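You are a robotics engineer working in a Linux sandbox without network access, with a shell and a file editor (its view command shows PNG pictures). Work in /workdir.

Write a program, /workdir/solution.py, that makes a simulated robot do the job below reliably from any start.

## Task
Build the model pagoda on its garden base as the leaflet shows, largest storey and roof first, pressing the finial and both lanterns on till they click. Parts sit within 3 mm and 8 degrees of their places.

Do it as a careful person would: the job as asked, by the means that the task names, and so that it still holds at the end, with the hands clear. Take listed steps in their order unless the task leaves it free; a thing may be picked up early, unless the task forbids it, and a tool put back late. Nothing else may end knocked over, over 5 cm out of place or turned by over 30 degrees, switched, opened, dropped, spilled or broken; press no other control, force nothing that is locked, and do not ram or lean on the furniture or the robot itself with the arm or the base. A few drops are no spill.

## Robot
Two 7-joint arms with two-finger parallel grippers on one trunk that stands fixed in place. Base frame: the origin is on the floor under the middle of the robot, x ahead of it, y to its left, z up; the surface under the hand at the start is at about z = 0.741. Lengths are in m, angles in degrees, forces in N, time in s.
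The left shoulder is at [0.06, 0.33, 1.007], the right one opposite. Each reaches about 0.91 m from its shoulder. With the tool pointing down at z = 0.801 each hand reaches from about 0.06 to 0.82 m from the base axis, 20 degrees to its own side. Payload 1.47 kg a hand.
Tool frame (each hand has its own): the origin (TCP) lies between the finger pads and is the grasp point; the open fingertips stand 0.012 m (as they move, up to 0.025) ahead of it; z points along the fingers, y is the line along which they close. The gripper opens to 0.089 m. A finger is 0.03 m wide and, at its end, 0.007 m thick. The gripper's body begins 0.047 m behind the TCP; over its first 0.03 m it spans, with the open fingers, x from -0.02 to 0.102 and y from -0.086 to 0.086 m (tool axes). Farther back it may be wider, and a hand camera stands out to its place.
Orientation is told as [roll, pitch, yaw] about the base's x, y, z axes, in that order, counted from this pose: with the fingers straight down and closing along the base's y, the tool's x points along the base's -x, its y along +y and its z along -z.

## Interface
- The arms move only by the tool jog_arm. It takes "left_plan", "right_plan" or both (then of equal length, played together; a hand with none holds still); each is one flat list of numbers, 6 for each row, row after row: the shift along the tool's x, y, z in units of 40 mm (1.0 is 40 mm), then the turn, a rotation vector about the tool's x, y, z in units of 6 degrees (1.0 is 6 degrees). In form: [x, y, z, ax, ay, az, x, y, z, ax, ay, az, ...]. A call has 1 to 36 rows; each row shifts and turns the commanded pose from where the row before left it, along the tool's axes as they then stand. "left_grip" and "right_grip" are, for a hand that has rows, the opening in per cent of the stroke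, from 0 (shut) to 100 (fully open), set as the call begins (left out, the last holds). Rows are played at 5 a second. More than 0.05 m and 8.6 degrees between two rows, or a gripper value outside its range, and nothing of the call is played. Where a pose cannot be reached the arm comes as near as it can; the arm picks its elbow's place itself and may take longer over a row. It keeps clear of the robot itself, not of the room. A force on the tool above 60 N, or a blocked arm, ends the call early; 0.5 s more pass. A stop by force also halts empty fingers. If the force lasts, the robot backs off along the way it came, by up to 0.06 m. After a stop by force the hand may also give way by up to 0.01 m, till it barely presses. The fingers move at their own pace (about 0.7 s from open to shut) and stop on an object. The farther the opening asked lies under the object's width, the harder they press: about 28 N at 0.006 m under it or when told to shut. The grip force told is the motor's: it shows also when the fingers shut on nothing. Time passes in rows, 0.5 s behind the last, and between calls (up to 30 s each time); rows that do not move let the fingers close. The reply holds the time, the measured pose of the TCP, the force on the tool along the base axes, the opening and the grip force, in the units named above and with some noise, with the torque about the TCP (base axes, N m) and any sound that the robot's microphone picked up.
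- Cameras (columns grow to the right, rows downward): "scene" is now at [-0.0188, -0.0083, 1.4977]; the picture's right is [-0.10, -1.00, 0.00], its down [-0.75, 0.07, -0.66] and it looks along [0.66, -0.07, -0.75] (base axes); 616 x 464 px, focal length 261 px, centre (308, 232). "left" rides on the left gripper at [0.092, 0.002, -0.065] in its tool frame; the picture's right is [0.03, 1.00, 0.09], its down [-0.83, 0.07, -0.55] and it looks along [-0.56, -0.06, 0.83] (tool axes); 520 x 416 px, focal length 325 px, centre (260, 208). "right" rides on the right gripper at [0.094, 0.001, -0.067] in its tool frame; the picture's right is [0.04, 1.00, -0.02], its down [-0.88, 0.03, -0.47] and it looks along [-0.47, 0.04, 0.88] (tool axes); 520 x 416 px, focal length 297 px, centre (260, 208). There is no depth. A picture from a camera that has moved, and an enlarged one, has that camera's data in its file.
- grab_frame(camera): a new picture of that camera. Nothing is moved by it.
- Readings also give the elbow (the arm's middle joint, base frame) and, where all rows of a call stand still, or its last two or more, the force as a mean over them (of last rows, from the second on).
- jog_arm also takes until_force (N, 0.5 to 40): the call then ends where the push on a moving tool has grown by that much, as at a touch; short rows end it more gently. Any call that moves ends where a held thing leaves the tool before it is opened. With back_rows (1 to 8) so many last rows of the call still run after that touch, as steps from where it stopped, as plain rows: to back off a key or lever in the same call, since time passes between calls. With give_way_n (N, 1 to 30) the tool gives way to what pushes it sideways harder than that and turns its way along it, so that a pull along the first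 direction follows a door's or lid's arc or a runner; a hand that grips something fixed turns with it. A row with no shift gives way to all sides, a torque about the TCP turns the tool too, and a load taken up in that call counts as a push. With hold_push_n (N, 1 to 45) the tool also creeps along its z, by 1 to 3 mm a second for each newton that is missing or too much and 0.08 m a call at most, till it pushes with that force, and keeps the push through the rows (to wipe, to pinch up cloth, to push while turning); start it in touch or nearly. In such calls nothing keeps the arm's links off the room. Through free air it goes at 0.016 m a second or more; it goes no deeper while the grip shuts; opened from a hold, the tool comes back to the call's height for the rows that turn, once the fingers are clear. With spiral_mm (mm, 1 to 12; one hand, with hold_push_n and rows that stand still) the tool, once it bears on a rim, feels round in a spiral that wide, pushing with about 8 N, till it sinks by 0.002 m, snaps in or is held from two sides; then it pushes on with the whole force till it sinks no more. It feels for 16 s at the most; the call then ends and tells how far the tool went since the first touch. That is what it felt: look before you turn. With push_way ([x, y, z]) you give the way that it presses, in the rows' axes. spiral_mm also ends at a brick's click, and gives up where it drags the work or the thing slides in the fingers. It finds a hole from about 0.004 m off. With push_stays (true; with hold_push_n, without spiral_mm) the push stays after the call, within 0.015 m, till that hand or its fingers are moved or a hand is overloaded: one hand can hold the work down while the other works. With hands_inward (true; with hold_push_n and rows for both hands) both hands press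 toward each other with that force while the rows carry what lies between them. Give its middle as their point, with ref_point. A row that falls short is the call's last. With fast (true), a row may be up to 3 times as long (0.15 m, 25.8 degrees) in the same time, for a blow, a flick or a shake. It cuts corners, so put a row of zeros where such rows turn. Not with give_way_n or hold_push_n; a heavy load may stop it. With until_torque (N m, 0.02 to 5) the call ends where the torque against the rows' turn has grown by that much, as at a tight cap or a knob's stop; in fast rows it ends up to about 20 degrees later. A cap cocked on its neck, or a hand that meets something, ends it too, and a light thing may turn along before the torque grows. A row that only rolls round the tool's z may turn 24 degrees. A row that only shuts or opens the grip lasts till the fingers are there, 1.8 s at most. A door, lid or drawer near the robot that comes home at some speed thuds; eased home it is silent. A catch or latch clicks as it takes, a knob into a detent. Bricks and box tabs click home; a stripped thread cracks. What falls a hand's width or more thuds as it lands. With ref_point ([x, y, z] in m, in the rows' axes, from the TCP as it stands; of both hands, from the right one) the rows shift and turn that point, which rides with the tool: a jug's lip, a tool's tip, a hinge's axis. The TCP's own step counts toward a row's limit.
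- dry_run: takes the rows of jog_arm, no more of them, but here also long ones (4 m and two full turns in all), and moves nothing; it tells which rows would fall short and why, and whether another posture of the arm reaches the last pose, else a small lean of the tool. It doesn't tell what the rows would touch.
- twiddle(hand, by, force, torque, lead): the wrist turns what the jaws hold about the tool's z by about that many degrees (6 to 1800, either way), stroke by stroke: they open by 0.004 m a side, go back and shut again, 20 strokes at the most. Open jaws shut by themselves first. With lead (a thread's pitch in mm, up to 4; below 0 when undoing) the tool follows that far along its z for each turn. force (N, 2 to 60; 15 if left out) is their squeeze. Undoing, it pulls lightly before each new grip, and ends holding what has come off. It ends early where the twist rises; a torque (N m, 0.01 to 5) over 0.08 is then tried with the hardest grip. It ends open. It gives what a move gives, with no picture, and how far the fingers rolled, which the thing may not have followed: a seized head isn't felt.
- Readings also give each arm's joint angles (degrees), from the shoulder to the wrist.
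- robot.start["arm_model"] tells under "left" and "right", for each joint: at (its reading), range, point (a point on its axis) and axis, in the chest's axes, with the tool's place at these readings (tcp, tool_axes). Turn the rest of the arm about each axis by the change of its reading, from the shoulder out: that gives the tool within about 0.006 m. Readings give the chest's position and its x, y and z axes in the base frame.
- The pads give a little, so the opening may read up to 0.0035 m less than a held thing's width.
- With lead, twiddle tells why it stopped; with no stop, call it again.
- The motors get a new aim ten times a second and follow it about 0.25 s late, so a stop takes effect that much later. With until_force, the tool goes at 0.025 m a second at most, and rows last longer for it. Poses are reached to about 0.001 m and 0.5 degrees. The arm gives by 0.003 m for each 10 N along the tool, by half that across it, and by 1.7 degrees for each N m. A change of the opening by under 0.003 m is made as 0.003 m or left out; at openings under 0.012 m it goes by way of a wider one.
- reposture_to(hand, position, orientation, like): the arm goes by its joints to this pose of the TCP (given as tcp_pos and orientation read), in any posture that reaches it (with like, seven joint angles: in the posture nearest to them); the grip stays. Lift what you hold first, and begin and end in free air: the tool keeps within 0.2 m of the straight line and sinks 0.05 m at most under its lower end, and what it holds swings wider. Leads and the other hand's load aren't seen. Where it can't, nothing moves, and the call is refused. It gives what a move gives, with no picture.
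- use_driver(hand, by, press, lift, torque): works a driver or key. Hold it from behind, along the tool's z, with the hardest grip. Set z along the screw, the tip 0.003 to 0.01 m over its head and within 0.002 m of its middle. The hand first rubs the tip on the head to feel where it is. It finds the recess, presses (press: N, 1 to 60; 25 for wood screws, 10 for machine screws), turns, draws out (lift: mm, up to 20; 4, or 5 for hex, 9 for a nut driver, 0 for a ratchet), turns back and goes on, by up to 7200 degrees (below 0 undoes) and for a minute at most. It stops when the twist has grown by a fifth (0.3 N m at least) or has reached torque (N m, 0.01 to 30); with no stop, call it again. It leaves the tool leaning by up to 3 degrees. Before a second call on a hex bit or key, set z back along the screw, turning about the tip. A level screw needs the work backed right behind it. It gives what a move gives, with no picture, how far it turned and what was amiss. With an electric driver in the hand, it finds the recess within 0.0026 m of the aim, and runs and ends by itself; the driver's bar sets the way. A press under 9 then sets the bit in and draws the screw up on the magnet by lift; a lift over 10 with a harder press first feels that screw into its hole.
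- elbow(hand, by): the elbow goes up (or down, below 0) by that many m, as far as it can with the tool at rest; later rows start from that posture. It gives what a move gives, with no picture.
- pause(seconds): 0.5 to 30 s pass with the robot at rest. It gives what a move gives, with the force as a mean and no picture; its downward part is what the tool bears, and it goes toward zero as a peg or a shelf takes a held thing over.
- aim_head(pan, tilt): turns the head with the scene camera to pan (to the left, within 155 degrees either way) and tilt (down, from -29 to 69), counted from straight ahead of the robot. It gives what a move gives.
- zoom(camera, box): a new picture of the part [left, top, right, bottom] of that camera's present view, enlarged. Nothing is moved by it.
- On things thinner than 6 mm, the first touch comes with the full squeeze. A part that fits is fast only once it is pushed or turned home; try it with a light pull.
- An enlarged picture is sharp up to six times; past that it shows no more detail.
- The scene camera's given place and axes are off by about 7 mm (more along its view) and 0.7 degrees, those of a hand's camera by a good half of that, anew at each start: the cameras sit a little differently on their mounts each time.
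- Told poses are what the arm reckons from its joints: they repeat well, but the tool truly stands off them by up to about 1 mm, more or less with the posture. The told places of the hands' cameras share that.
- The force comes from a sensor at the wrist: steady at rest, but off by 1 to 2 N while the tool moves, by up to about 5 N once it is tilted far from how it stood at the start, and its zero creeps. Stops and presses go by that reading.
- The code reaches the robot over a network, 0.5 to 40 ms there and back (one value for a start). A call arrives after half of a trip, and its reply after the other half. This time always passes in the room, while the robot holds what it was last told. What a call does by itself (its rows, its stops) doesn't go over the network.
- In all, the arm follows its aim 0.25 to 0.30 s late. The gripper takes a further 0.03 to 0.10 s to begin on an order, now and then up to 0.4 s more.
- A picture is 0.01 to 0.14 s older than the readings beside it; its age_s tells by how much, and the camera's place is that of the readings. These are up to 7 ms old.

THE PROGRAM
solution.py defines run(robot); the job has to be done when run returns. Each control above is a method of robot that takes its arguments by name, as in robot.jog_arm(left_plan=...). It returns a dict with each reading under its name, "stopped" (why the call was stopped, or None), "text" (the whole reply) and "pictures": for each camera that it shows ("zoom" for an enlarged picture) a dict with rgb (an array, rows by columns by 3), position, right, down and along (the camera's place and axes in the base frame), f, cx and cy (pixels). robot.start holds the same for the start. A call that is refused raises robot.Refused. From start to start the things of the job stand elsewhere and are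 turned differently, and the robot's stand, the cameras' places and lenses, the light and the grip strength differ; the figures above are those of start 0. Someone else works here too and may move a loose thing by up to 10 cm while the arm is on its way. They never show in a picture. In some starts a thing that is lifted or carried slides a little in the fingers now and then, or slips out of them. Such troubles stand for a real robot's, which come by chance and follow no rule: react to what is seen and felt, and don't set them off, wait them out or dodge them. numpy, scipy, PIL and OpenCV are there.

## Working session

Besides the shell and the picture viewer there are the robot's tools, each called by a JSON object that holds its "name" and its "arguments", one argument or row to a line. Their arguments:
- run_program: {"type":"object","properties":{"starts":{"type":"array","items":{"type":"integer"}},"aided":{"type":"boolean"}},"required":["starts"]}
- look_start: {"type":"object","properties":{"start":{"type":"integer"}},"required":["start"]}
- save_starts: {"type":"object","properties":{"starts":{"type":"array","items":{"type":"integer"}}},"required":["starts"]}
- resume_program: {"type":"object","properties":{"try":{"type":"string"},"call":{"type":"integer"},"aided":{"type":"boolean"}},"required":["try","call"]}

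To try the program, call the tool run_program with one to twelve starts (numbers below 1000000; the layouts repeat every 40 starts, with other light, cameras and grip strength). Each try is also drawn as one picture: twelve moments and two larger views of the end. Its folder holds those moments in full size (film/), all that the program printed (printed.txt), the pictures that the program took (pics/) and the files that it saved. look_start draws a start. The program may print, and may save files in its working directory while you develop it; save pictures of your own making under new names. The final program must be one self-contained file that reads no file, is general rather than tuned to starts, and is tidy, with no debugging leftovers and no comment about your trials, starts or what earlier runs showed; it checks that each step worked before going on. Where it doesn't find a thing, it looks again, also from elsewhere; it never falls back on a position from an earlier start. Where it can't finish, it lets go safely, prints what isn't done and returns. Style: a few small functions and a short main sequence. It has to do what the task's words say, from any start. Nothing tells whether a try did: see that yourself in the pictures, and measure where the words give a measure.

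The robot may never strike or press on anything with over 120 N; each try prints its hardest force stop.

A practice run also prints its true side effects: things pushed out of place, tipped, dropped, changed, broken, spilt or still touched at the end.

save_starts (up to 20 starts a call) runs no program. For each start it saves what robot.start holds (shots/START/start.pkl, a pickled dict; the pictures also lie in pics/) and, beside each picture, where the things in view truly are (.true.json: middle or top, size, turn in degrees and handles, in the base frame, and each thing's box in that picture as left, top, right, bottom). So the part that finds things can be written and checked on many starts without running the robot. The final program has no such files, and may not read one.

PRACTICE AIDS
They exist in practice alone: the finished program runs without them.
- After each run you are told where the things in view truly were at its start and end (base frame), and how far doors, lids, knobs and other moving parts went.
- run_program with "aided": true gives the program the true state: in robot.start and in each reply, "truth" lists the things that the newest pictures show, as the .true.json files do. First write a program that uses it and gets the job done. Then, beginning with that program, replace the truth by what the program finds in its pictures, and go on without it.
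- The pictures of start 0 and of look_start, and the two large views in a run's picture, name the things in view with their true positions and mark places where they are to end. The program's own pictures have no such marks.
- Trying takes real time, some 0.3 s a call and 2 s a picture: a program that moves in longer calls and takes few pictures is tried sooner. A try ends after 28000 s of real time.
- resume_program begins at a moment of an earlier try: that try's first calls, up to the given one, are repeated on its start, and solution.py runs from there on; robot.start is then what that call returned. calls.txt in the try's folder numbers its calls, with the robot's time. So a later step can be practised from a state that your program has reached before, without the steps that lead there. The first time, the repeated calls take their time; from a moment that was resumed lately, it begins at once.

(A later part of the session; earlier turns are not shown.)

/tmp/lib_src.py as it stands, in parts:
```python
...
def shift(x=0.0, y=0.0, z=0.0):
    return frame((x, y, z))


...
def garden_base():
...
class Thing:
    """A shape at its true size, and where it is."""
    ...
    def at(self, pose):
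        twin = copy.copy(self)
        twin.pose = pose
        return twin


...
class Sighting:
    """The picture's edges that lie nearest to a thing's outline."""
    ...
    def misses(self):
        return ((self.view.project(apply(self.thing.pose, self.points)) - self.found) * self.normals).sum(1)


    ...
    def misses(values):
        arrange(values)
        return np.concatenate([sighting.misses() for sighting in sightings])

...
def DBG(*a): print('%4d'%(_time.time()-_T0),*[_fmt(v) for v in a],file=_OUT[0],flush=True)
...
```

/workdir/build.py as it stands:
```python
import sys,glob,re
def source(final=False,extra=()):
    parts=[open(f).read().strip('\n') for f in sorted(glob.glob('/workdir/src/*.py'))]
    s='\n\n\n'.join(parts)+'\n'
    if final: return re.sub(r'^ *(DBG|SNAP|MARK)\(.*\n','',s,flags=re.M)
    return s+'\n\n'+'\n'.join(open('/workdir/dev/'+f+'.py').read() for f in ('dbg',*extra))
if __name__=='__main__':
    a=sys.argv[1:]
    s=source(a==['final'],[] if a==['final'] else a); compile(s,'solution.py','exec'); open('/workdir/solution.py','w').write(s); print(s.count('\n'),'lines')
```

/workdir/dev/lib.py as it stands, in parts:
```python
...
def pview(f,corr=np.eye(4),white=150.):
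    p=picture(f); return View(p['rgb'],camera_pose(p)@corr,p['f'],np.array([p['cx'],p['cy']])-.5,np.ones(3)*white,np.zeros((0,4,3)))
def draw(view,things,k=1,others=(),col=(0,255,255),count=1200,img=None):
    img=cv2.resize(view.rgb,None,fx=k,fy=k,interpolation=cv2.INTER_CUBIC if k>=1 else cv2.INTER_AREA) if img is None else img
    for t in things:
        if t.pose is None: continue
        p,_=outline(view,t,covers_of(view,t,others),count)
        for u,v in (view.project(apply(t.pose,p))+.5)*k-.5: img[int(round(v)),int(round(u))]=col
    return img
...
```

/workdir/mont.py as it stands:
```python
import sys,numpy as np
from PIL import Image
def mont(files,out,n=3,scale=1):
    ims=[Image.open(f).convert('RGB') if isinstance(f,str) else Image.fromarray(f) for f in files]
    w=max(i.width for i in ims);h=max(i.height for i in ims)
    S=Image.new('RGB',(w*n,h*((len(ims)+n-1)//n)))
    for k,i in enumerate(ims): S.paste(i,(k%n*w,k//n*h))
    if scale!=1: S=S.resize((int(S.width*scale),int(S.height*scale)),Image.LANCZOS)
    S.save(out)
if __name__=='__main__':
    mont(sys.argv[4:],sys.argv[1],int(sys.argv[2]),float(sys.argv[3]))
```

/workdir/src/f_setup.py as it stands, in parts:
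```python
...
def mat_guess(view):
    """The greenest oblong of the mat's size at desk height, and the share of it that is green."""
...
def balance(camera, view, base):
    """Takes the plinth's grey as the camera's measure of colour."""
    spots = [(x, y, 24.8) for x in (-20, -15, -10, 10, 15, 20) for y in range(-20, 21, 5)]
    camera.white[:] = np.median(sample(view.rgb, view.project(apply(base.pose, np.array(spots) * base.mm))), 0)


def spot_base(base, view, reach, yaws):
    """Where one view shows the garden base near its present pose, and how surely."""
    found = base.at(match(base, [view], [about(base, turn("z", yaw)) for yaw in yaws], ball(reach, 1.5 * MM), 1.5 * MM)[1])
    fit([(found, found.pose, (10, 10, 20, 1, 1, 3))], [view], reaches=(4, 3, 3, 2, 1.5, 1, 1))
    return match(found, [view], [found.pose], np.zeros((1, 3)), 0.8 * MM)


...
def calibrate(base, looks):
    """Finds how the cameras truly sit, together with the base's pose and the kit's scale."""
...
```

{"name": "run_program", "arguments": {
  "starts": [2,3,9,18,23,29,31,36,38,10],
  "aided": true
}}

```text
start 2: the program ran to its end; ended at 83 s after 86 calls; force stops 0; side effects: none; picture: runs/013_start2/film.png
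truly, at the start (base frame, m): pagoda storey middle [0.591, -0.101, 0.769], turned -170.0 degrees; pagoda roof middle [0.661, 0.378, 0.759], turned 97.0 degrees; pagoda storey middle [0.6, -0.268, 0.765], turned -175.0 degrees; pagoda roof middle [0.526, 0.426, 0.759], turned 146.0 degrees; pagoda storey middle [0.601, -0.016, 0.765], turned 8.0 degrees; pagoda roof middle [0.685, 0.245, 0.759], turned -86.0 degrees; pagoda storey middle [0.619, -0.191, 0.765], turned -75.0 degrees; pagoda roof middle [0.552, 0.282, 0.759], turned 11.0 degrees; pagoda storey middle [0.678, -0.029, 0.765], turned 161.0 degrees; pagoda roof middle [0.683, 0.533, 0.759], turned 86.0 degrees; heart pillar middle [0.766, -0.291, 0.884], turned -29.0 degrees; spire block middle [0.656, -0.108, 0.755], turned -131.0 degrees; ringed spire middle [0.763, -0.23, 0.769], turned -52.0 degrees; stone stair middle [0.675, -0.167, 0.756], turned -26.0 degrees; spire finial middle [0.802, -0.368, 0.748], turned 88.0 degrees; stone lantern middle [0.77, -0.111, 0.759], turned -44.0 degrees
truly, at the end (base frame, m): pagoda storey middle [0.591, -0.101, 0.769], turned -170.0 degrees; pagoda roof middle [0.661, 0.378, 0.759], turned 97.0 degrees; pagoda storey middle [0.6, -0.268, 0.765], turned -175.0 degrees; pagoda roof middle [0.526, 0.426, 0.759], turned 146.0 degrees; pagoda storey middle [0.601, -0.016, 0.765], turned 8.0 degrees; pagoda roof middle [0.685, 0.245, 0.759], turned -86.0 degrees; pagoda storey middle [0.619, -0.191, 0.765], turned -75.0 degrees; pagoda roof middle [0.552, 0.282, 0.759], turned 11.0 degrees; pagoda storey middle [0.678, -0.029, 0.765], turned 161.0 degrees; pagoda roof middle [0.683, 0.533, 0.759], turned 86.0 degrees; heart pillar middle [0.766, -0.291, 0.884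], turned -29.0 degrees; spire block middle [0.656, -0.108, 0.755], turned -131.0 degrees; ringed spire middle [0.763, -0.23, 0.769], turned -52.0 degrees; stone stair middle [0.675, -0.167, 0.756], turned -26.0 degrees; spire finial middle [0.802, -0.368, 0.748], turned 88.0 degrees; stone lantern middle [0.77, -0.111, 0.759], turned -44.0 degrees

start 3: the program ran to its end; ended at 88 s after 90 calls; force stops 0; side effects: none; picture: runs/013_start3/film.png
truly, at the start (base frame, m): pagoda storey middle [0.508, -0.098, 0.776], turned -3.0 degrees; pagoda roof middle [0.49, 0.447, 0.767], turned 104.0 degrees; pagoda storey middle [0.515, 0.003, 0.773], turned -120.0 degrees; pagoda roof middle [0.618, 0.272, 0.767], turned 106.0 degrees; pagoda storey middle [0.547, -0.254, 0.773], turned -104.0 degrees; pagoda roof middle [0.481, 0.315, 0.767], turned -85.0 degrees; pagoda storey middle [0.536, -0.158, 0.773], turned -156.0 degrees; pagoda roof middle [0.608, 0.394, 0.767], turned -37.0 degrees; pagoda storey middle [0.581, 0.014, 0.773], turned 171.0 degrees; pagoda roof middle [0.579, 0.527, 0.767], turned -44.0 degrees; heart pillar middle [0.69, -0.288, 0.892], turned -36.0 degrees; spire block middle [0.597, -0.055, 0.762], turned -113.0 degrees; ringed spire middle [0.464, 0.063, 0.776], turned 13.0 degrees; stone stair middle [0.653, 0.04, 0.763], turned -170.0 degrees; spire finial middle [0.649, -0.264, 0.763], turned -128.0 degrees; stone lantern middle [0.692, -0.096, 0.766], turned 63.0 degrees
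truly, at the end (base frame, m): pagoda storey middle [0.508, -0.098, 0.776], turned -3.0 degrees; pagoda roof middle [0.49, 0.447, 0.767], turned 104.0 degrees; pagoda storey middle [0.515, 0.003, 0.773], turned -120.0 degrees; pagoda roof middle [0.618, 0.272, 0.767], turned 106.0 degrees; pagoda storey middle [0.547, -0.254, 0.773], turned -104.0 degrees; pagoda roof middle [0.481, 0.315, 0.767], turned -85.0 degrees; pagoda storey middle [0.536, -0.158, 0.773], turned -156.0 degrees; pagoda roof middle [0.608, 0.394, 0.767], turned -37.0 degrees; pagoda storey middle [0.581, 0.014, 0.773], turned 171.0 degrees; pagoda roof middle [0.579, 0.527, 0.767], turned -44.0 degrees; heart pillar middle [0.69, -0.288, 0.892], turned -36.0 degrees; spire block middle [0.597, -0.055, 0.762], turned -113.0 degrees; ringed spire middle [0.464, 0.063, 0.776], turned 13.0 degrees; stone stair middle [0.653, 0.04, 0.763], turned -170.0 degrees; spire finial middle [0.649, -0.264, 0.763], turned -128.0 degrees; stone lantern middle [0.692, -0.096, 0.766], turned 63.0 degrees

start 9: the program ran to its end; ended at 87 s after 89 calls; force stops 0; side effects: none; picture: runs/013_start9/film.png
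truly, at the start (base frame, m): pagoda storey middle [0.493, -0.207, 0.776], turned 42.0 degrees; pagoda roof middle [0.629, 0.173, 0.766], turned -4.0 degrees; pagoda storey middle [0.47, -0.288, 0.772], turned -165.0 degrees; pagoda roof middle [0.508, 0.126, 0.766], turned -87.0 degrees; pagoda storey middle [0.52, -0.474, 0.772], turned -76.0 degrees; pagoda roof middle [0.51, 0.259, 0.766], turned 93.0 degrees; pagoda storey middle [0.475, -0.356, 0.772], turned -146.0 degrees; pagoda roof middle [0.631, 0.053, 0.766], turned -29.0 degrees; pagoda storey middle [0.563, -0.197, 0.772], turned 45.0 degrees; pagoda roof middle [0.658, 0.367, 0.763], turned 98.0 degrees; heart pillar middle [0.63, -0.469, 0.888], turned -106.0 degrees; spire block middle [0.573, -0.258, 0.762], turned -42.0 degrees; ringed spire middle [0.427, -0.492, 0.768], turned 142.0 degrees; stone stair middle [0.615, -0.518, 0.759], turned -114.0 degrees; spire finial middle [0.647, -0.513, 0.755], turned -100.0 degrees; stone lantern middle [0.655, -0.289, 0.775], turned -22.0 degrees
truly, at the end (base frame, m): pagoda storey middle [0.493, -0.207, 0.776], turned 42.0 degrees; pagoda roof middle [0.629, 0.173, 0.766], turned -4.0 degrees; pagoda storey middle [0.47, -0.288, 0.772], turned -165.0 degrees; pagoda roof middle [0.508, 0.126, 0.766], turned -87.0 degrees; pagoda storey middle [0.52, -0.474, 0.772], turned -76.0 degrees; pagoda roof middle [0.51, 0.259, 0.766], turned 93.0 degrees; pagoda storey middle [0.475, -0.356, 0.772], turned -146.0 degrees; pagoda roof middle [0.631, 0.053, 0.766], turned -29.0 degrees; pagoda storey middle [0.563, -0.197, 0.772], turned 45.0 degrees; pagoda roof middle [0.658, 0.367, 0.763], turned 98.0 degrees; heart pillar middle [0.63, -0.469,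 0.888], turned -106.0 degrees; spire block middle [0.573, -0.258, 0.762], turned -42.0 degrees; ringed spire middle [0.427, -0.492, 0.768], turned 142.0 degrees; stone stair middle [0.615, -0.518, 0.759], turned -114.0 degrees; spire finial middle [0.647, -0.513, 0.755], turned -100.0 degrees; stone lantern middle [0.655, -0.289, 0.775], turned -22.0 degrees

start 18: the program ran to its end; ended at 88 s after 90 calls; force stops 0; side effects: none; picture: runs/013_start18/film.png
truly, at the start (base frame, m): pagoda storey middle [0.541, -0.128, 0.764], turned 42.0 degrees; pagoda roof middle [0.646, 0.357, 0.755], turned -165.0 degrees; pagoda storey middle [0.621, -0.359, 0.758], turned 43.0 degrees; pagoda roof middle [0.521, 0.299, 0.755], turned 4.0 degrees; pagoda storey middle [0.546, -0.057, 0.761], turned 173.0 degrees; pagoda roof middle [0.516, 0.424, 0.755], turned 169.0 degrees; pagoda storey middle [0.575, -0.184, 0.761], turned 65.0 degrees; pagoda roof middle [0.666, 0.246, 0.755], turned -75.0 degrees; pagoda storey middle [0.602, -0.058, 0.761], turned -86.0 degrees; pagoda roof middle [0.656, 0.499, 0.755], turned -10.0 degrees; heart pillar middle [0.714, -0.27, 0.88], turned -54.0 degrees; spire block middle [0.635, -0.099, 0.75], turned -173.0 degrees; ringed spire middle [0.525, -0.231, 0.764], turned 46.0 degrees; stone stair middle [0.689, -0.151, 0.751], turned -152.0 degrees; spire finial middle [0.717, -0.242, 0.751], turned -41.0 degrees; stone lantern middle [0.697, -0.107, 0.763], turned -113.0 degrees
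truly, at the end (base frame, m): pagoda storey middle [0.541, -0.128, 0.764], turned 42.0 degrees; pagoda roof middle [0.646, 0.357, 0.755], turned -165.0 degrees; pagoda storey middle [0.621, -0.359, 0.758], turned 43.0 degrees; pagoda roof middle [0.521, 0.299, 0.755], turned 4.0 degrees; pagoda storey middle [0.546, -0.057, 0.761], turned 173.0 degrees; pagoda roof middle [0.516, 0.424, 0.755], turned 169.0 degrees; pagoda storey middle [0.575, -0.184, 0.761], turned 65.0 degrees; pagoda roof middle [0.666, 0.246, 0.755], turned -75.0 degrees; pagoda storey middle [0.602, -0.058, 0.761], turned -86.0 degrees; pagoda roof middle [0.656, 0.499, 0.755], turned -10.0 degrees; heart pillar middle [0.714, -0.27, 0.88], turned -54.0 degrees; spire block middle [0.635, -0.099, 0.75], turned -173.0 degrees; ringed spire middle [0.525, -0.231, 0.764], turned 46.0 degrees; stone stair middle [0.689, -0.151, 0.751], turned -152.0 degrees; spire finial middle [0.717, -0.242, 0.751], turned -41.0 degrees; stone lantern middle [0.697, -0.107, 0.763], turned -113.0 degrees
truly, parts that move: wind-up radio crank turns from 0 (shut) to 360 (open) degrees: -0 at the start, -0 to -0 on the way, -0 at the end

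start 23: the program ran to its end; ended at 87 s after 89 calls; force stops 0; side effects: none; picture: runs/013_start23/film.png
truly, at the start (base frame, m): pagoda storey middle [0.609, -0.175, 0.776], turned 5.0 degrees; pagoda roof middle [0.674, 0.301, 0.767], turned -169.0 degrees; pagoda storey middle [0.643, -0.395, 0.772], turned 2.0 degrees; pagoda roof middle [0.532, 0.347, 0.767], turned -130.0 degrees; pagoda storey middle [0.609, -0.109, 0.773], turned 89.0 degrees; pagoda roof middle [0.68, 0.164, 0.767], turned 7.0 degrees; pagoda storey middle [0.585, -0.236, 0.773], turned 88.0 degrees; pagoda roof middle [0.546, 0.222, 0.767], turned 174.0 degrees; pagoda storey middle [0.667, -0.092, 0.773], turned 132.0 degrees; pagoda roof middle [0.65, 0.447, 0.767], turned -21.0 degrees; heart pillar middle [0.768, -0.342, 0.888], turned -130.0 degrees; spire block middle [0.668, -0.144, 0.763], turned -8.0 degrees; ringed spire middle [0.773, -0.227, 0.776], turned -154.0 degrees; stone stair middle [0.797, -0.394, 0.756], turned -39.0 degrees; stone lantern middle [0.751, -0.152, 0.776], turned 104.0 degrees; stone lantern middle [0.73, -0.35, 0.767], turned 77.0 degrees
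truly, at the end (base frame, m): pagoda storey middle [0.609, -0.175, 0.776], turned 5.0 degrees; pagoda roof middle [0.674, 0.301, 0.767], turned -169.0 degrees; pagoda storey middle [0.643, -0.395, 0.772], turned 2.0 degrees; pagoda roof middle [0.532, 0.347, 0.767], turned -130.0 degrees; pagoda storey middle [0.609, -0.109, 0.773], turned 89.0 degrees; pagoda roof middle [0.68, 0.164, 0.767], turned 7.0 degrees; pagoda storey middle [0.585, -0.236, 0.773], turned 88.0 degrees; pagoda roof middle [0.546, 0.222, 0.767], turned 174.0 degrees; pagoda storey middle [0.667, -0.092, 0.773], turned 132.0 degrees; pagoda roof middle [0.65, 0.447, 0.767], turned -21.0 degrees; heart pillar middle [0.768, -0.342, 0.888], turned -130.0 degrees; spire block middle [0.668, -0.144, 0.763], turned -8.0 degrees; ringed spire middle [0.773, -0.227, 0.776], turned -154.0 degrees; stone stair middle [0.797, -0.394, 0.756], turned -39.0 degrees; spire finial middle [0.694, -0.321, 0.764], turned 165.0 degrees; stone lantern middle [0.751, -0.152, 0.776], turned 104.0 degrees

start 29: the program ran to its end; ended at 87 s after 89 calls; force stops 0; side effects: none; picture: runs/013_start29/film.png
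truly, at the start (base frame, m): pagoda storey middle [0.515, -0.11, 0.759], turned -92.0 degrees; pagoda roof middle [0.644, 0.345, 0.749], turned 88.0 degrees; pagoda storey middle [0.512, -0.286, 0.755], turned -173.0 degrees; pagoda roof middle [0.651, 0.223, 0.749], turned -89.0 degrees; pagoda storey middle [0.513, -0.046, 0.755], turned -173.0 degrees; pagoda roof middle [0.516, 0.262, 0.749], turned 86.0 degrees; pagoda storey middle [0.521, -0.213, 0.755], turned -136.0 degrees; pagoda roof middle [0.518, 0.415, 0.749], turned -80.0 degrees; pagoda storey middle [0.591, -0.022, 0.755], turned 41.0 degrees; pagoda roof middle [0.648, 0.47, 0.749], turned -20.0 degrees; heart pillar middle [0.676, -0.304, 0.872], turned 170.0 degrees; spire block middle [0.58, -0.115, 0.745], turned -133.0 degrees; ringed spire middle [0.455, -0.265, 0.739], turned 86.0 degrees; stone stair middle [0.694, -0.197, 0.746], turned -75.0 degrees; spire finial middle [0.644, -0.336, 0.746], turned -101.0 degrees; stone lantern middle [0.661, -0.153, 0.758], turned 86.0 degrees
truly, at the end (base frame, m): pagoda storey middle [0.515, -0.11, 0.759], turned -92.0 degrees; pagoda roof middle [0.644, 0.345, 0.749], turned 88.0 degrees; pagoda storey middle [0.512, -0.286, 0.755], turned -173.0 degrees; pagoda roof middle [0.651, 0.223, 0.749], turned -89.0 degrees; pagoda storey middle [0.513, -0.046, 0.755], turned -173.0 degrees; pagoda roof middle [0.516, 0.262, 0.749], turned 86.0 degrees; pagoda storey middle [0.521, -0.213, 0.755], turned -136.0 degrees; pagoda roof middle [0.518, 0.415, 0.749], turned -80.0 degrees; pagoda storey middle [0.591, -0.022, 0.755], turned 41.0 degrees; pagoda roof middle [0.648, 0.47, 0.749], turned -20.0 degrees; heart pillar middle [0.676, -0.304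, 0.872], turned 170.0 degrees; spire block middle [0.58, -0.115, 0.745], turned -133.0 degrees; ringed spire middle [0.455, -0.265, 0.739], turned 86.0 degrees; stone stair middle [0.694, -0.197, 0.746], turned -75.0 degrees; spire finial middle [0.644, -0.336, 0.746], turned -101.0 degrees; stone lantern middle [0.661, -0.153, 0.758], turned 86.0 degrees

start 31: the program ran to its end; ended at 88 s after 86 calls; force stops 0; side effects: none; picture: runs/013_start31/film.png
truly, at the start (base frame, m): pagoda storey middle [0.571, -0.233, 0.762], turned 93.0 degrees; pagoda roof middle [0.648, 0.267, 0.752], turned 98.0 degrees; pagoda storey middle [0.59, -0.386, 0.758], turned -137.0 degrees; pagoda roof middle [0.506, 0.308, 0.752], turned -21.0 degrees; pagoda storey middle [0.561, -0.124, 0.758], turned -172.0 degrees; pagoda roof middle [0.682, 0.153, 0.752], turned 86.0 degrees; pagoda storey middle [0.592, -0.314, 0.758], turned 102.0 degrees; pagoda roof middle [0.658, 0.41, 0.752], turned 100.0 degrees; pagoda storey middle [0.69, -0.119, 0.758], turned -175.0 degrees; pagoda roof middle [0.514, 0.163, 0.752], turned 155.0 degrees; heart pillar middle [0.757, -0.393, 0.877], turned 159.0 degrees; spire block middle [0.65, -0.237, 0.748], turned -30.0 degrees; ringed spire middle [0.697, -0.423, 0.762], turned 47.0 degrees; stone stair middle [0.681, -0.374, 0.749], turned 110.0 degrees; stone lantern middle [0.736, -0.212, 0.761], turned -111.0 degrees; stone lantern middle [0.798, -0.308, 0.748], turned -53.0 degrees
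truly, at the end (base frame, m): pagoda storey middle [0.571, -0.233, 0.762], turned 93.0 degrees; pagoda roof middle [0.648, 0.267, 0.752], turned 98.0 degrees; pagoda storey middle [0.59, -0.386, 0.758], turned -137.0 degrees; pagoda roof middle [0.506, 0.308, 0.752], turned -21.0 degrees; pagoda storey middle [0.561, -0.124, 0.758], turned -172.0 degrees; pagoda roof middle [0.682, 0.153, 0.752], turned 86.0 degrees; pagoda storey middle [0.592, -0.314, 0.758], turned 102.0 degrees; pagoda roof middle [0.658, 0.41, 0.752], turned 100.0 degrees; pagoda storey middle [0.69, -0.119, 0.758], turned -175.0 degrees; pagoda roof middle [0.514, 0.163, 0.752], turned 155.0 degrees; heart pillar middle [0.757, -0.393, 0.877], turned 159.0 degrees; spire block middle [0.65, -0.237, 0.748], turned -30.0 degrees; ringed spire middle [0.697, -0.423, 0.762], turned 47.0 degrees; stone stair middle [0.681, -0.374, 0.749], turned 110.0 degrees; spire finial middle [0.775, -0.455, 0.741], turned 96.0 degrees; stone lantern middle [0.736, -0.212, 0.761], turned -111.0 degrees
truly, parts that move: calculator plus button slides from 0 (shut) to 2 (open) mm: -0 at the start, -0 to -0 on the way, -0 at the end; right pencil drawer slides from 0 (shut) to 300 (open) mm: 0 at the start, 0 to 0 on the way, 0 at the end; wind-up radio crank turns from 0 (shut) to 360 (open) degrees: -0 at the start, -0 to -0 on the way, -0 at the end

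start 36: the program ran to its end; ended at 94 s after 90 calls; force stops 0; side effects: none; picture: runs/013_start36/film.png
truly, at the start (base frame, m): pagoda storey middle [0.607, -0.364, 0.773], turned -18.0 degrees; pagoda roof middle [0.688, 0.259, 0.764], turned 93.0 degrees; pagoda storey middle [0.564, -0.212, 0.77], turned -45.0 degrees; pagoda roof middle [0.558, 0.322, 0.764], turned 5.0 degrees; pagoda storey middle [0.556, -0.118, 0.77], turned 167.0 degrees; pagoda roof middle [0.694, 0.136, 0.764], turned -97.0 degrees; pagoda storey middle [0.564, -0.285, 0.77], turned -64.0 degrees; pagoda roof middle [0.567, 0.179, 0.764], turned 158.0 degrees; pagoda storey middle [0.618, -0.125, 0.77], turned -75.0 degrees; pagoda roof middle [0.695, 0.419, 0.764], turned -127.0 degrees; heart pillar middle [0.716, -0.417, 0.888], turned -59.0 degrees; spire block middle [0.646, -0.186, 0.76], turned 73.0 degrees; stone stair middle [0.702, -0.104, 0.761], turned 14.0 degrees; stone lantern middle [0.74, -0.212, 0.763], turned 86.0 degrees; stone lantern middle [0.661, -0.44, 0.756], turned -85.0 degrees; spares drawer middle [0.662, -0.705, 1.031], slid to 0.0 (shut 0.0, open 0.095)
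truly, at the end (base frame, m): pagoda storey middle [0.607, -0.364, 0.773], turned -18.0 degrees; pagoda roof middle [0.688, 0.259, 0.764], turned 93.0 degrees; pagoda storey middle [0.564, -0.212, 0.77], turned -45.0 degrees; pagoda roof middle [0.558, 0.322, 0.764], turned 5.0 degrees; pagoda storey middle [0.556, -0.118, 0.77], turned 167.0 degrees; pagoda roof middle [0.694, 0.136, 0.764], turned -97.0 degrees; pagoda storey middle [0.564, -0.285, 0.77], turned -64.0 degrees; pagoda roof middle [0.567, 0.179, 0.764], turned 158.0 degrees; pagoda storey middle [0.618, -0.125, 0.77], turned -75.0 degrees; pagoda roof middle [0.695, 0.419, 0.764], turned -127.0 degrees; heart pillar middle [0.716, -0.417, 0.888], turned -59.0 degrees; spire block middle [0.646, -0.186, 0.76], turned 73.0 degrees; ringed spire middle [0.767, -0.405, 0.773], turned -1.0 degrees; stone stair middle [0.702, -0.104, 0.761], turned 14.0 degrees; spire finial middle [0.681, -0.358, 0.76], turned 29.0 degrees; stone lantern middle [0.74, -0.212, 0.763], turned 86.0 degrees
truly, parts that move: spares drawer slides from 0 (shut) to 95 (open) mm: 0 at the start, 0 to 0 on the way, 0 at the end; washers drawer slides from 0 (shut) to 95 (open) mm: 0 at the start, 0 to 0 on the way, 0 at the end

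start 38: the program ran to its end; ended at 87 s after 90 calls; force stops 0; side effects: none; picture: runs/013_start38/film.png
truly, at the start (base frame, m): pagoda storey middle [0.499, -0.217, 0.766], turned 30.0 degrees; pagoda roof middle [0.489, 0.313, 0.757], turned 94.0 degrees; pagoda storey middle [0.498, -0.121, 0.762], turned 90.0 degrees; pagoda roof middle [0.487, 0.191, 0.757], turned -84.0 degrees; pagoda storey middle [0.569, -0.363, 0.762], turned -150.0 degrees; pagoda roof middle [0.606, 0.244, 0.757], turned -165.0 degrees; pagoda storey middle [0.487, -0.286, 0.762], turned 1.0 degrees; pagoda roof middle [0.611, 0.143, 0.757], turned 114.0 degrees; pagoda storey middle [0.566, -0.136, 0.762], turned -29.0 degrees; pagoda roof middle [0.63, 0.406, 0.757], turned -48.0 degrees; heart pillar middle [0.664, -0.375, 0.877], turned -34.0 degrees; spire block middle [0.59, -0.177, 0.752], turned -29.0 degrees; ringed spire middle [0.427, -0.099, 0.746], turned -83.0 degrees; stone stair middle [0.64, -0.104, 0.753], turned 51.0 degrees; spire finial middle [0.629, -0.398, 0.753], turned -118.0 degrees; stone lantern middle [0.637, -0.205, 0.765], turned -34.0 degrees
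truly, at the end (base frame, m): pagoda storey middle [0.499, -0.217, 0.766], turned 30.0 degrees; pagoda roof middle [0.489, 0.313, 0.757], turned 94.0 degrees; pagoda storey middle [0.498, -0.121, 0.762], turned 90.0 degrees; pagoda roof middle [0.487, 0.191, 0.757], turned -84.0 degrees; pagoda storey middle [0.569, -0.363, 0.762], turned -150.0 degrees; pagoda roof middle [0.606, 0.244, 0.757], turned -165.0 degrees; pagoda storey middle [0.487, -0.286, 0.762], turned 1.0 degrees; pagoda roof middle [0.611, 0.143, 0.757], turned 114.0 degrees; pagoda storey middle [0.566, -0.136, 0.762], turned -29.0 degrees; pagoda roof middle [0.63, 0.406, 0.757], turned -48.0 degrees; heart pillar middle [0.664, -0.375, 0.877], turned -34.0 degrees; spire block middle [0.59, -0.177, 0.752], turned -29.0 degrees; stone stair middle [0.64, -0.104, 0.753], turned 51.0 degrees; spire finial middle [0.629, -0.398, 0.753], turned -118.0 degrees; stone lantern middle [0.637, -0.205, 0.765], turned -34.0 degrees; stone lantern middle [0.674, -0.332, 0.756], turned 2.0 degrees

start 10: the program ran to its end; ended at 93 s after 90 calls; force stops 0; side effects: none; picture: runs/013_start10/film.png
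truly, at the start (base frame, m): pagoda storey middle [0.576, -0.215, 0.776], turned 110.0 degrees; pagoda roof middle [0.695, 0.243, 0.767], turned -173.0 degrees; pagoda storey middle [0.607, -0.401, 0.773], turned 22.0 degrees; pagoda roof middle [0.697, 0.114, 0.767], turned -89.0 degrees; pagoda storey middle [0.597, -0.141, 0.773], turned -40.0 degrees; pagoda roof middle [0.575, 0.263, 0.767], turned -96.0 degrees; pagoda storey middle [0.583, -0.299, 0.773], turned 17.0 degrees; pagoda roof middle [0.579, 0.151, 0.767], turned 156.0 degrees; pagoda storey middle [0.649, -0.159, 0.773], turned -100.0 degrees; pagoda roof middle [0.735, 0.355, 0.767], turned -99.0 degrees; heart pillar middle [0.743, -0.41, 0.889], turned 60.0 degrees; spire block middle [0.684, -0.208, 0.763], turned -168.0 degrees; ringed spire middle [0.531, -0.19, 0.769], turned -77.0 degrees; stone stair middle [0.671, -0.402, 0.764], turned -172.0 degrees; stone lantern middle [0.738, -0.265, 0.776], turned -146.0 degrees; stone lantern middle [0.714, -0.374, 0.766], turned -103.0 degrees
truly, at the end (base frame, m): pagoda storey middle [0.576, -0.215, 0.776], turned 110.0 degrees; pagoda roof middle [0.695, 0.243, 0.767], turned -173.0 degrees; pagoda storey middle [0.607, -0.401, 0.773], turned 22.0 degrees; pagoda roof middle [0.697, 0.114, 0.767], turned -89.0 degrees; pagoda storey middle [0.597, -0.141, 0.773], turned -40.0 degrees; pagoda roof middle [0.575, 0.263, 0.767], turned -96.0 degrees; pagoda storey middle [0.583, -0.299, 0.773], turned 17.0 degrees; pagoda roof middle [0.579, 0.151, 0.767], turned 156.0 degrees; pagoda storey middle [0.649, -0.159, 0.773], turned -100.0 degrees; pagoda roof middle [0.735, 0.355, 0.767], turned -99.0 degrees; heart pillar middle [0.743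, -0.41, 0.889], turned 60.0 degrees; spire block middle [0.684, -0.208, 0.763], turned -168.0 degrees; ringed spire middle [0.531, -0.19, 0.769], turned -77.0 degrees; stone stair middle [0.671, -0.402, 0.764], turned -172.0 degrees; spire finial middle [0.654, -0.369, 0.769], turned -167.0 degrees; stone lantern middle [0.738, -0.265, 0.776], turned -146.0 degrees
```

```bash
cd /workdir && grep -E "calib|refused" runs/013*/dbg.txt | sed -E 's/\[[^]]*\]//' | cut -c10-260
```

```text
start10/dbg.txt:  56 refused right <359.9 -400.1 1107.1 y0.0 t180.0> 
start10/dbg.txt:  65 calib 0.997 <691.1 -24.5 756.5 y2.4 t0.0>  [0.29 0.19 0.23 0.57 0.93 0.27] [0.85 0.88 0.85 0.84 0.89 0.86 0.88 0.86 0.83 0.87 0.86] [0.22 0.15 0.27 0.17 0.22 0.19 0.23 0.32 0.21 0.20 0.24]
start18/dbg.txt:  61 calib 1.040 <645.0 96.0 743.7 y4.3 t0.0>  [0.28 0.22 0.17 0.55 1.00 0.13] [0.84 0.60 0.58 0.58 0.73 0.66 0.76 0.81 0.82 0.83 0.77] [0.22 1.29 1.60 1.79 1.01 0.99 0.82 0.78 1.08 0.56 1.09]
start2/dbg.txt:  57 calib 1.025 <686.4 101.0 748.3 y6.0 t0.0>  [0.60 0.62 0.20 1.59 1.64 0.31] [0.86 0.82 0.85 0.85 0.87 0.87 0.87 0.88 0.86 0.88 0.89] [0.15 0.81 0.84 0.20 0.24 0.58 0.31 0.27 0.22 0.28 0.19]
start23/dbg.txt:  60 calib 1.000 <687.7 39.2 757.2 y6.3 t0.0>  [0.25 0.23 0.15 0.69 0.62 0.11] [0.86 0.89 0.84 0.85 0.90 0.89 0.86 0.88 0.87 0.87 0.81] [0.20 0.16 0.19 0.19 0.17 0.18 0.21 0.20 0.23 0.18 0.33]
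start29/dbg.txt:  61 calib 1.003 <629.0 86.6 738.5 y1.1 t0.0>  [0.37 0.29 0.20 0.68 1.04 0.11] [0.86 0.84 0.73 0.75 0.80 0.86 0.66 0.78 0.62 0.72 0.74] [0.20 0.85 1.52 0.58 0.65 0.87 1.18 0.86 1.78 1.45 1.49]
start3/dbg.txt:  61 calib 1.053 <616.1 130.9 754.8 y5.9 t0.0>  [0.24 0.23 0.10 0.58 0.58 0.10] [0.85 0.69 0.55 0.63 0.55 0.52 0.51 0.65 0.55 0.41 0.59] [0.23 0.96 1.26 1.13 1.43 1.07 1.06 1.30 1.33 1.21 1.20]
start31/dbg.txt:  59 calib 1.024 <671.4 -2.5 741.7 y7.1 t0.0>  [0.42 0.20 0.22 0.50 1.06 0.15] [0.87 0.80 0.68 0.76 0.72 0.74 0.79 0.74 0.88 0.88 0.89] [0.17 1.00 1.34 1.11 1.31 1.28 0.63 0.37 0.18 0.20 0.18]
start36/dbg.txt:  52 refused right <665.8 -122.8 919.8 y7.8 t120.0> 
start36/dbg.txt:  66 calib 1.002 <678.0 -0.4 753.6 y2.3 t0.0>  [0.56 0.50 0.18 1.41 1.41 0.23] [0.86 0.74 0.84 0.84 0.87 0.88 0.86 0.86 0.88 0.87 0.84] [0.21 0.86 0.60 0.14 0.22 0.24 0.19 0.20 0.16 0.17 0.30]
start38/dbg.txt:  61 calib 0.986 <603.7 3.7 746.7 y3.7 t0.1>  [0.13 0.13 0.17 0.43 0.39 0.33] [0.86 0.88 0.87 0.83 0.88 0.87 0.89 0.85 0.86 0.88 0.84] [0.18 0.22 0.17 0.23 0.19 0.21 0.20 0.15 0.25 0.14 0.17]
start9/dbg.txt:  61 calib 0.995 <601.9 -81.2 756.4 y-1.4 t0.0>  [0.35 0.64 0.29 1.51 0.79 0.21] [0.88 0.73 0.85 0.82 0.86 0.82 0.88 0.84 0.84 0.88 0.89] [0.22 0.66 0.17 0.77 0.26 1.43 0.17 0.29 0.19 0.30 0.29]
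```

```bash
cd /workdir/dev && cat > t2.py <<'E'
from lib import *
class C:
    def __init__(s): s.correction=np.eye(4); s.white=np.ones(3)*150
def looks_of(d):
    F=sorted(glob.glob(d+'/pics/*.png'))[3:]
    cams={n:C() for n in('scene','left','right')}
    base=Thing('b',garden_base()); base.pose=mat_guess(pview(F[0]))[1]@shift(.0403); looks=[]
    for a,b in list(zip(F[::2],F[1::2]))[:11]:
        c=cams[a.split('_')[-1][:-4]]; v=pview(b); v.white=c.white
        sc,P=spot_base(base,v,.06 if not looks else .04,range(-6,7,2) if not looks else(-2,0,2))
        if not looks: base.pose=P
        balance(c,v,base.at(P)); looks.append((c,v,P))
    return base,looks
if __name__=='__main__':
  ims=[]
  for s in (3,29):
    base,looks=looks_of(f'../runs/013_start{s}')
    for c,v,P in looks: S=Sighting(v,base.at(P),(),.0007); DBG(P,S.clear.mean(),np.median(np.abs(S.misses())))
    ims+=[draw(looks[k][1],[base.at(looks[k][2])]) for k in(1,8)]
    calibrate(base,looks); ims+=[draw(looks[k][1],[base]) for k in(8,)]
  mont(ims,'../pics/m.png',3,1.1)
E
python3 t2.py
```

```text
   1 <589.5 124.8 782.2 y6.2 t0.2> 0.843 0.298
   1 <605.1 122.3 783.6 y5.4 t0.8> 0.520 0.876
   1 <603.4 143.0 778.2 y3.9 t0.8> 0.540 1.169
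   1 <595.5 128.2 781.8 y5.7 t1.6> 0.665 0.710
   1 <612.7 156.5 781.3 y3.6 t1.5> 0.556 1.176
   1 <619.1 124.1 776.0 y9.8 t0.5> 0.574 1.293
   1 <609.0 137.1 780.5 y6.1 t0.7> 0.594 0.951
   1 <591.7 124.0 777.1 y5.8 t2.0> 0.684 0.941
   1 <607.6 115.6 785.1 y6.7 t1.4> 0.582 1.134
   1 <608.9 145.1 782.6 y4.8 t2.6> 0.577 1.013
   1 <607.6 119.1 775.1 y6.4 t1.5> 0.675 0.760
   1 calib 1.052 <617.2 131.5 753.8 y6.0 t0.0> [1.01 -0.38 -4.24 1.94 -2.00 4.55 3.96 -3.89 16.63 -1.24 -7.26 -8.73 -0.29 -4.08 13.39 -2.78 15.77 7.32] [0.18 0.25 0.07 0.58 0.47 0.11] [0.85 0.64 0.57 0.70 0.54 0.47 0.66 0.70 0.61 0.50 0.57] [0.23 0.92 1.22 1.24 1.29 1.18 1.10 1.24 1.19 1.26 1.45]
   2 <634.7 85.3 752.9 y1.6 t1.0> 0.855 0.184
   2 <627.1 81.3 746.4 y0.6 t1.0> 0.734 0.735
   2 <623.6 93.3 747.9 y0.7 t1.6> 0.700 0.922
   2 <626.3 87.6 747.4 y0.6 t1.6> 0.789 0.875
   2 <634.7 94.7 747.2 y1.0 t2.0> 0.720 0.646
   2 <636.0 82.2 745.8 y0.7 t2.6> 0.750 0.830
   2 <625.8 91.2 745.1 y1.2 t0.7> 0.644 0.689
   2 <621.3 89.4 749.0 y1.2 t0.8> 0.736 0.871
   2 <629.3 80.1 744.0 y0.5 t1.9> 0.728 0.947
   2 <630.8 92.2 750.1 y1.0 t1.0> 0.605 0.928
   2 <630.0 77.4 748.2 y-0.0 t2.2> 0.756 0.891
   3 calib 1.013 <630.4 87.0 738.2 y1.2 t0.0> [0.35 1.54 -3.13 -12.15 -1.04 9.98 4.52 -1.22 6.34 -11.15 -5.84 -10.02 -2.67 1.20 5.11 -6.02 10.03 -4.04] [0.37 0.37 0.10 1.14 1.06 0.16] [0.85 0.76 0.67 0.79 0.69 0.74 0.64 0.75 0.70 0.67 0.68] [0.20 0.99 1.39 1.15 1.52 1.44 1.25 0.62 1.18 0.97 1.61]
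```

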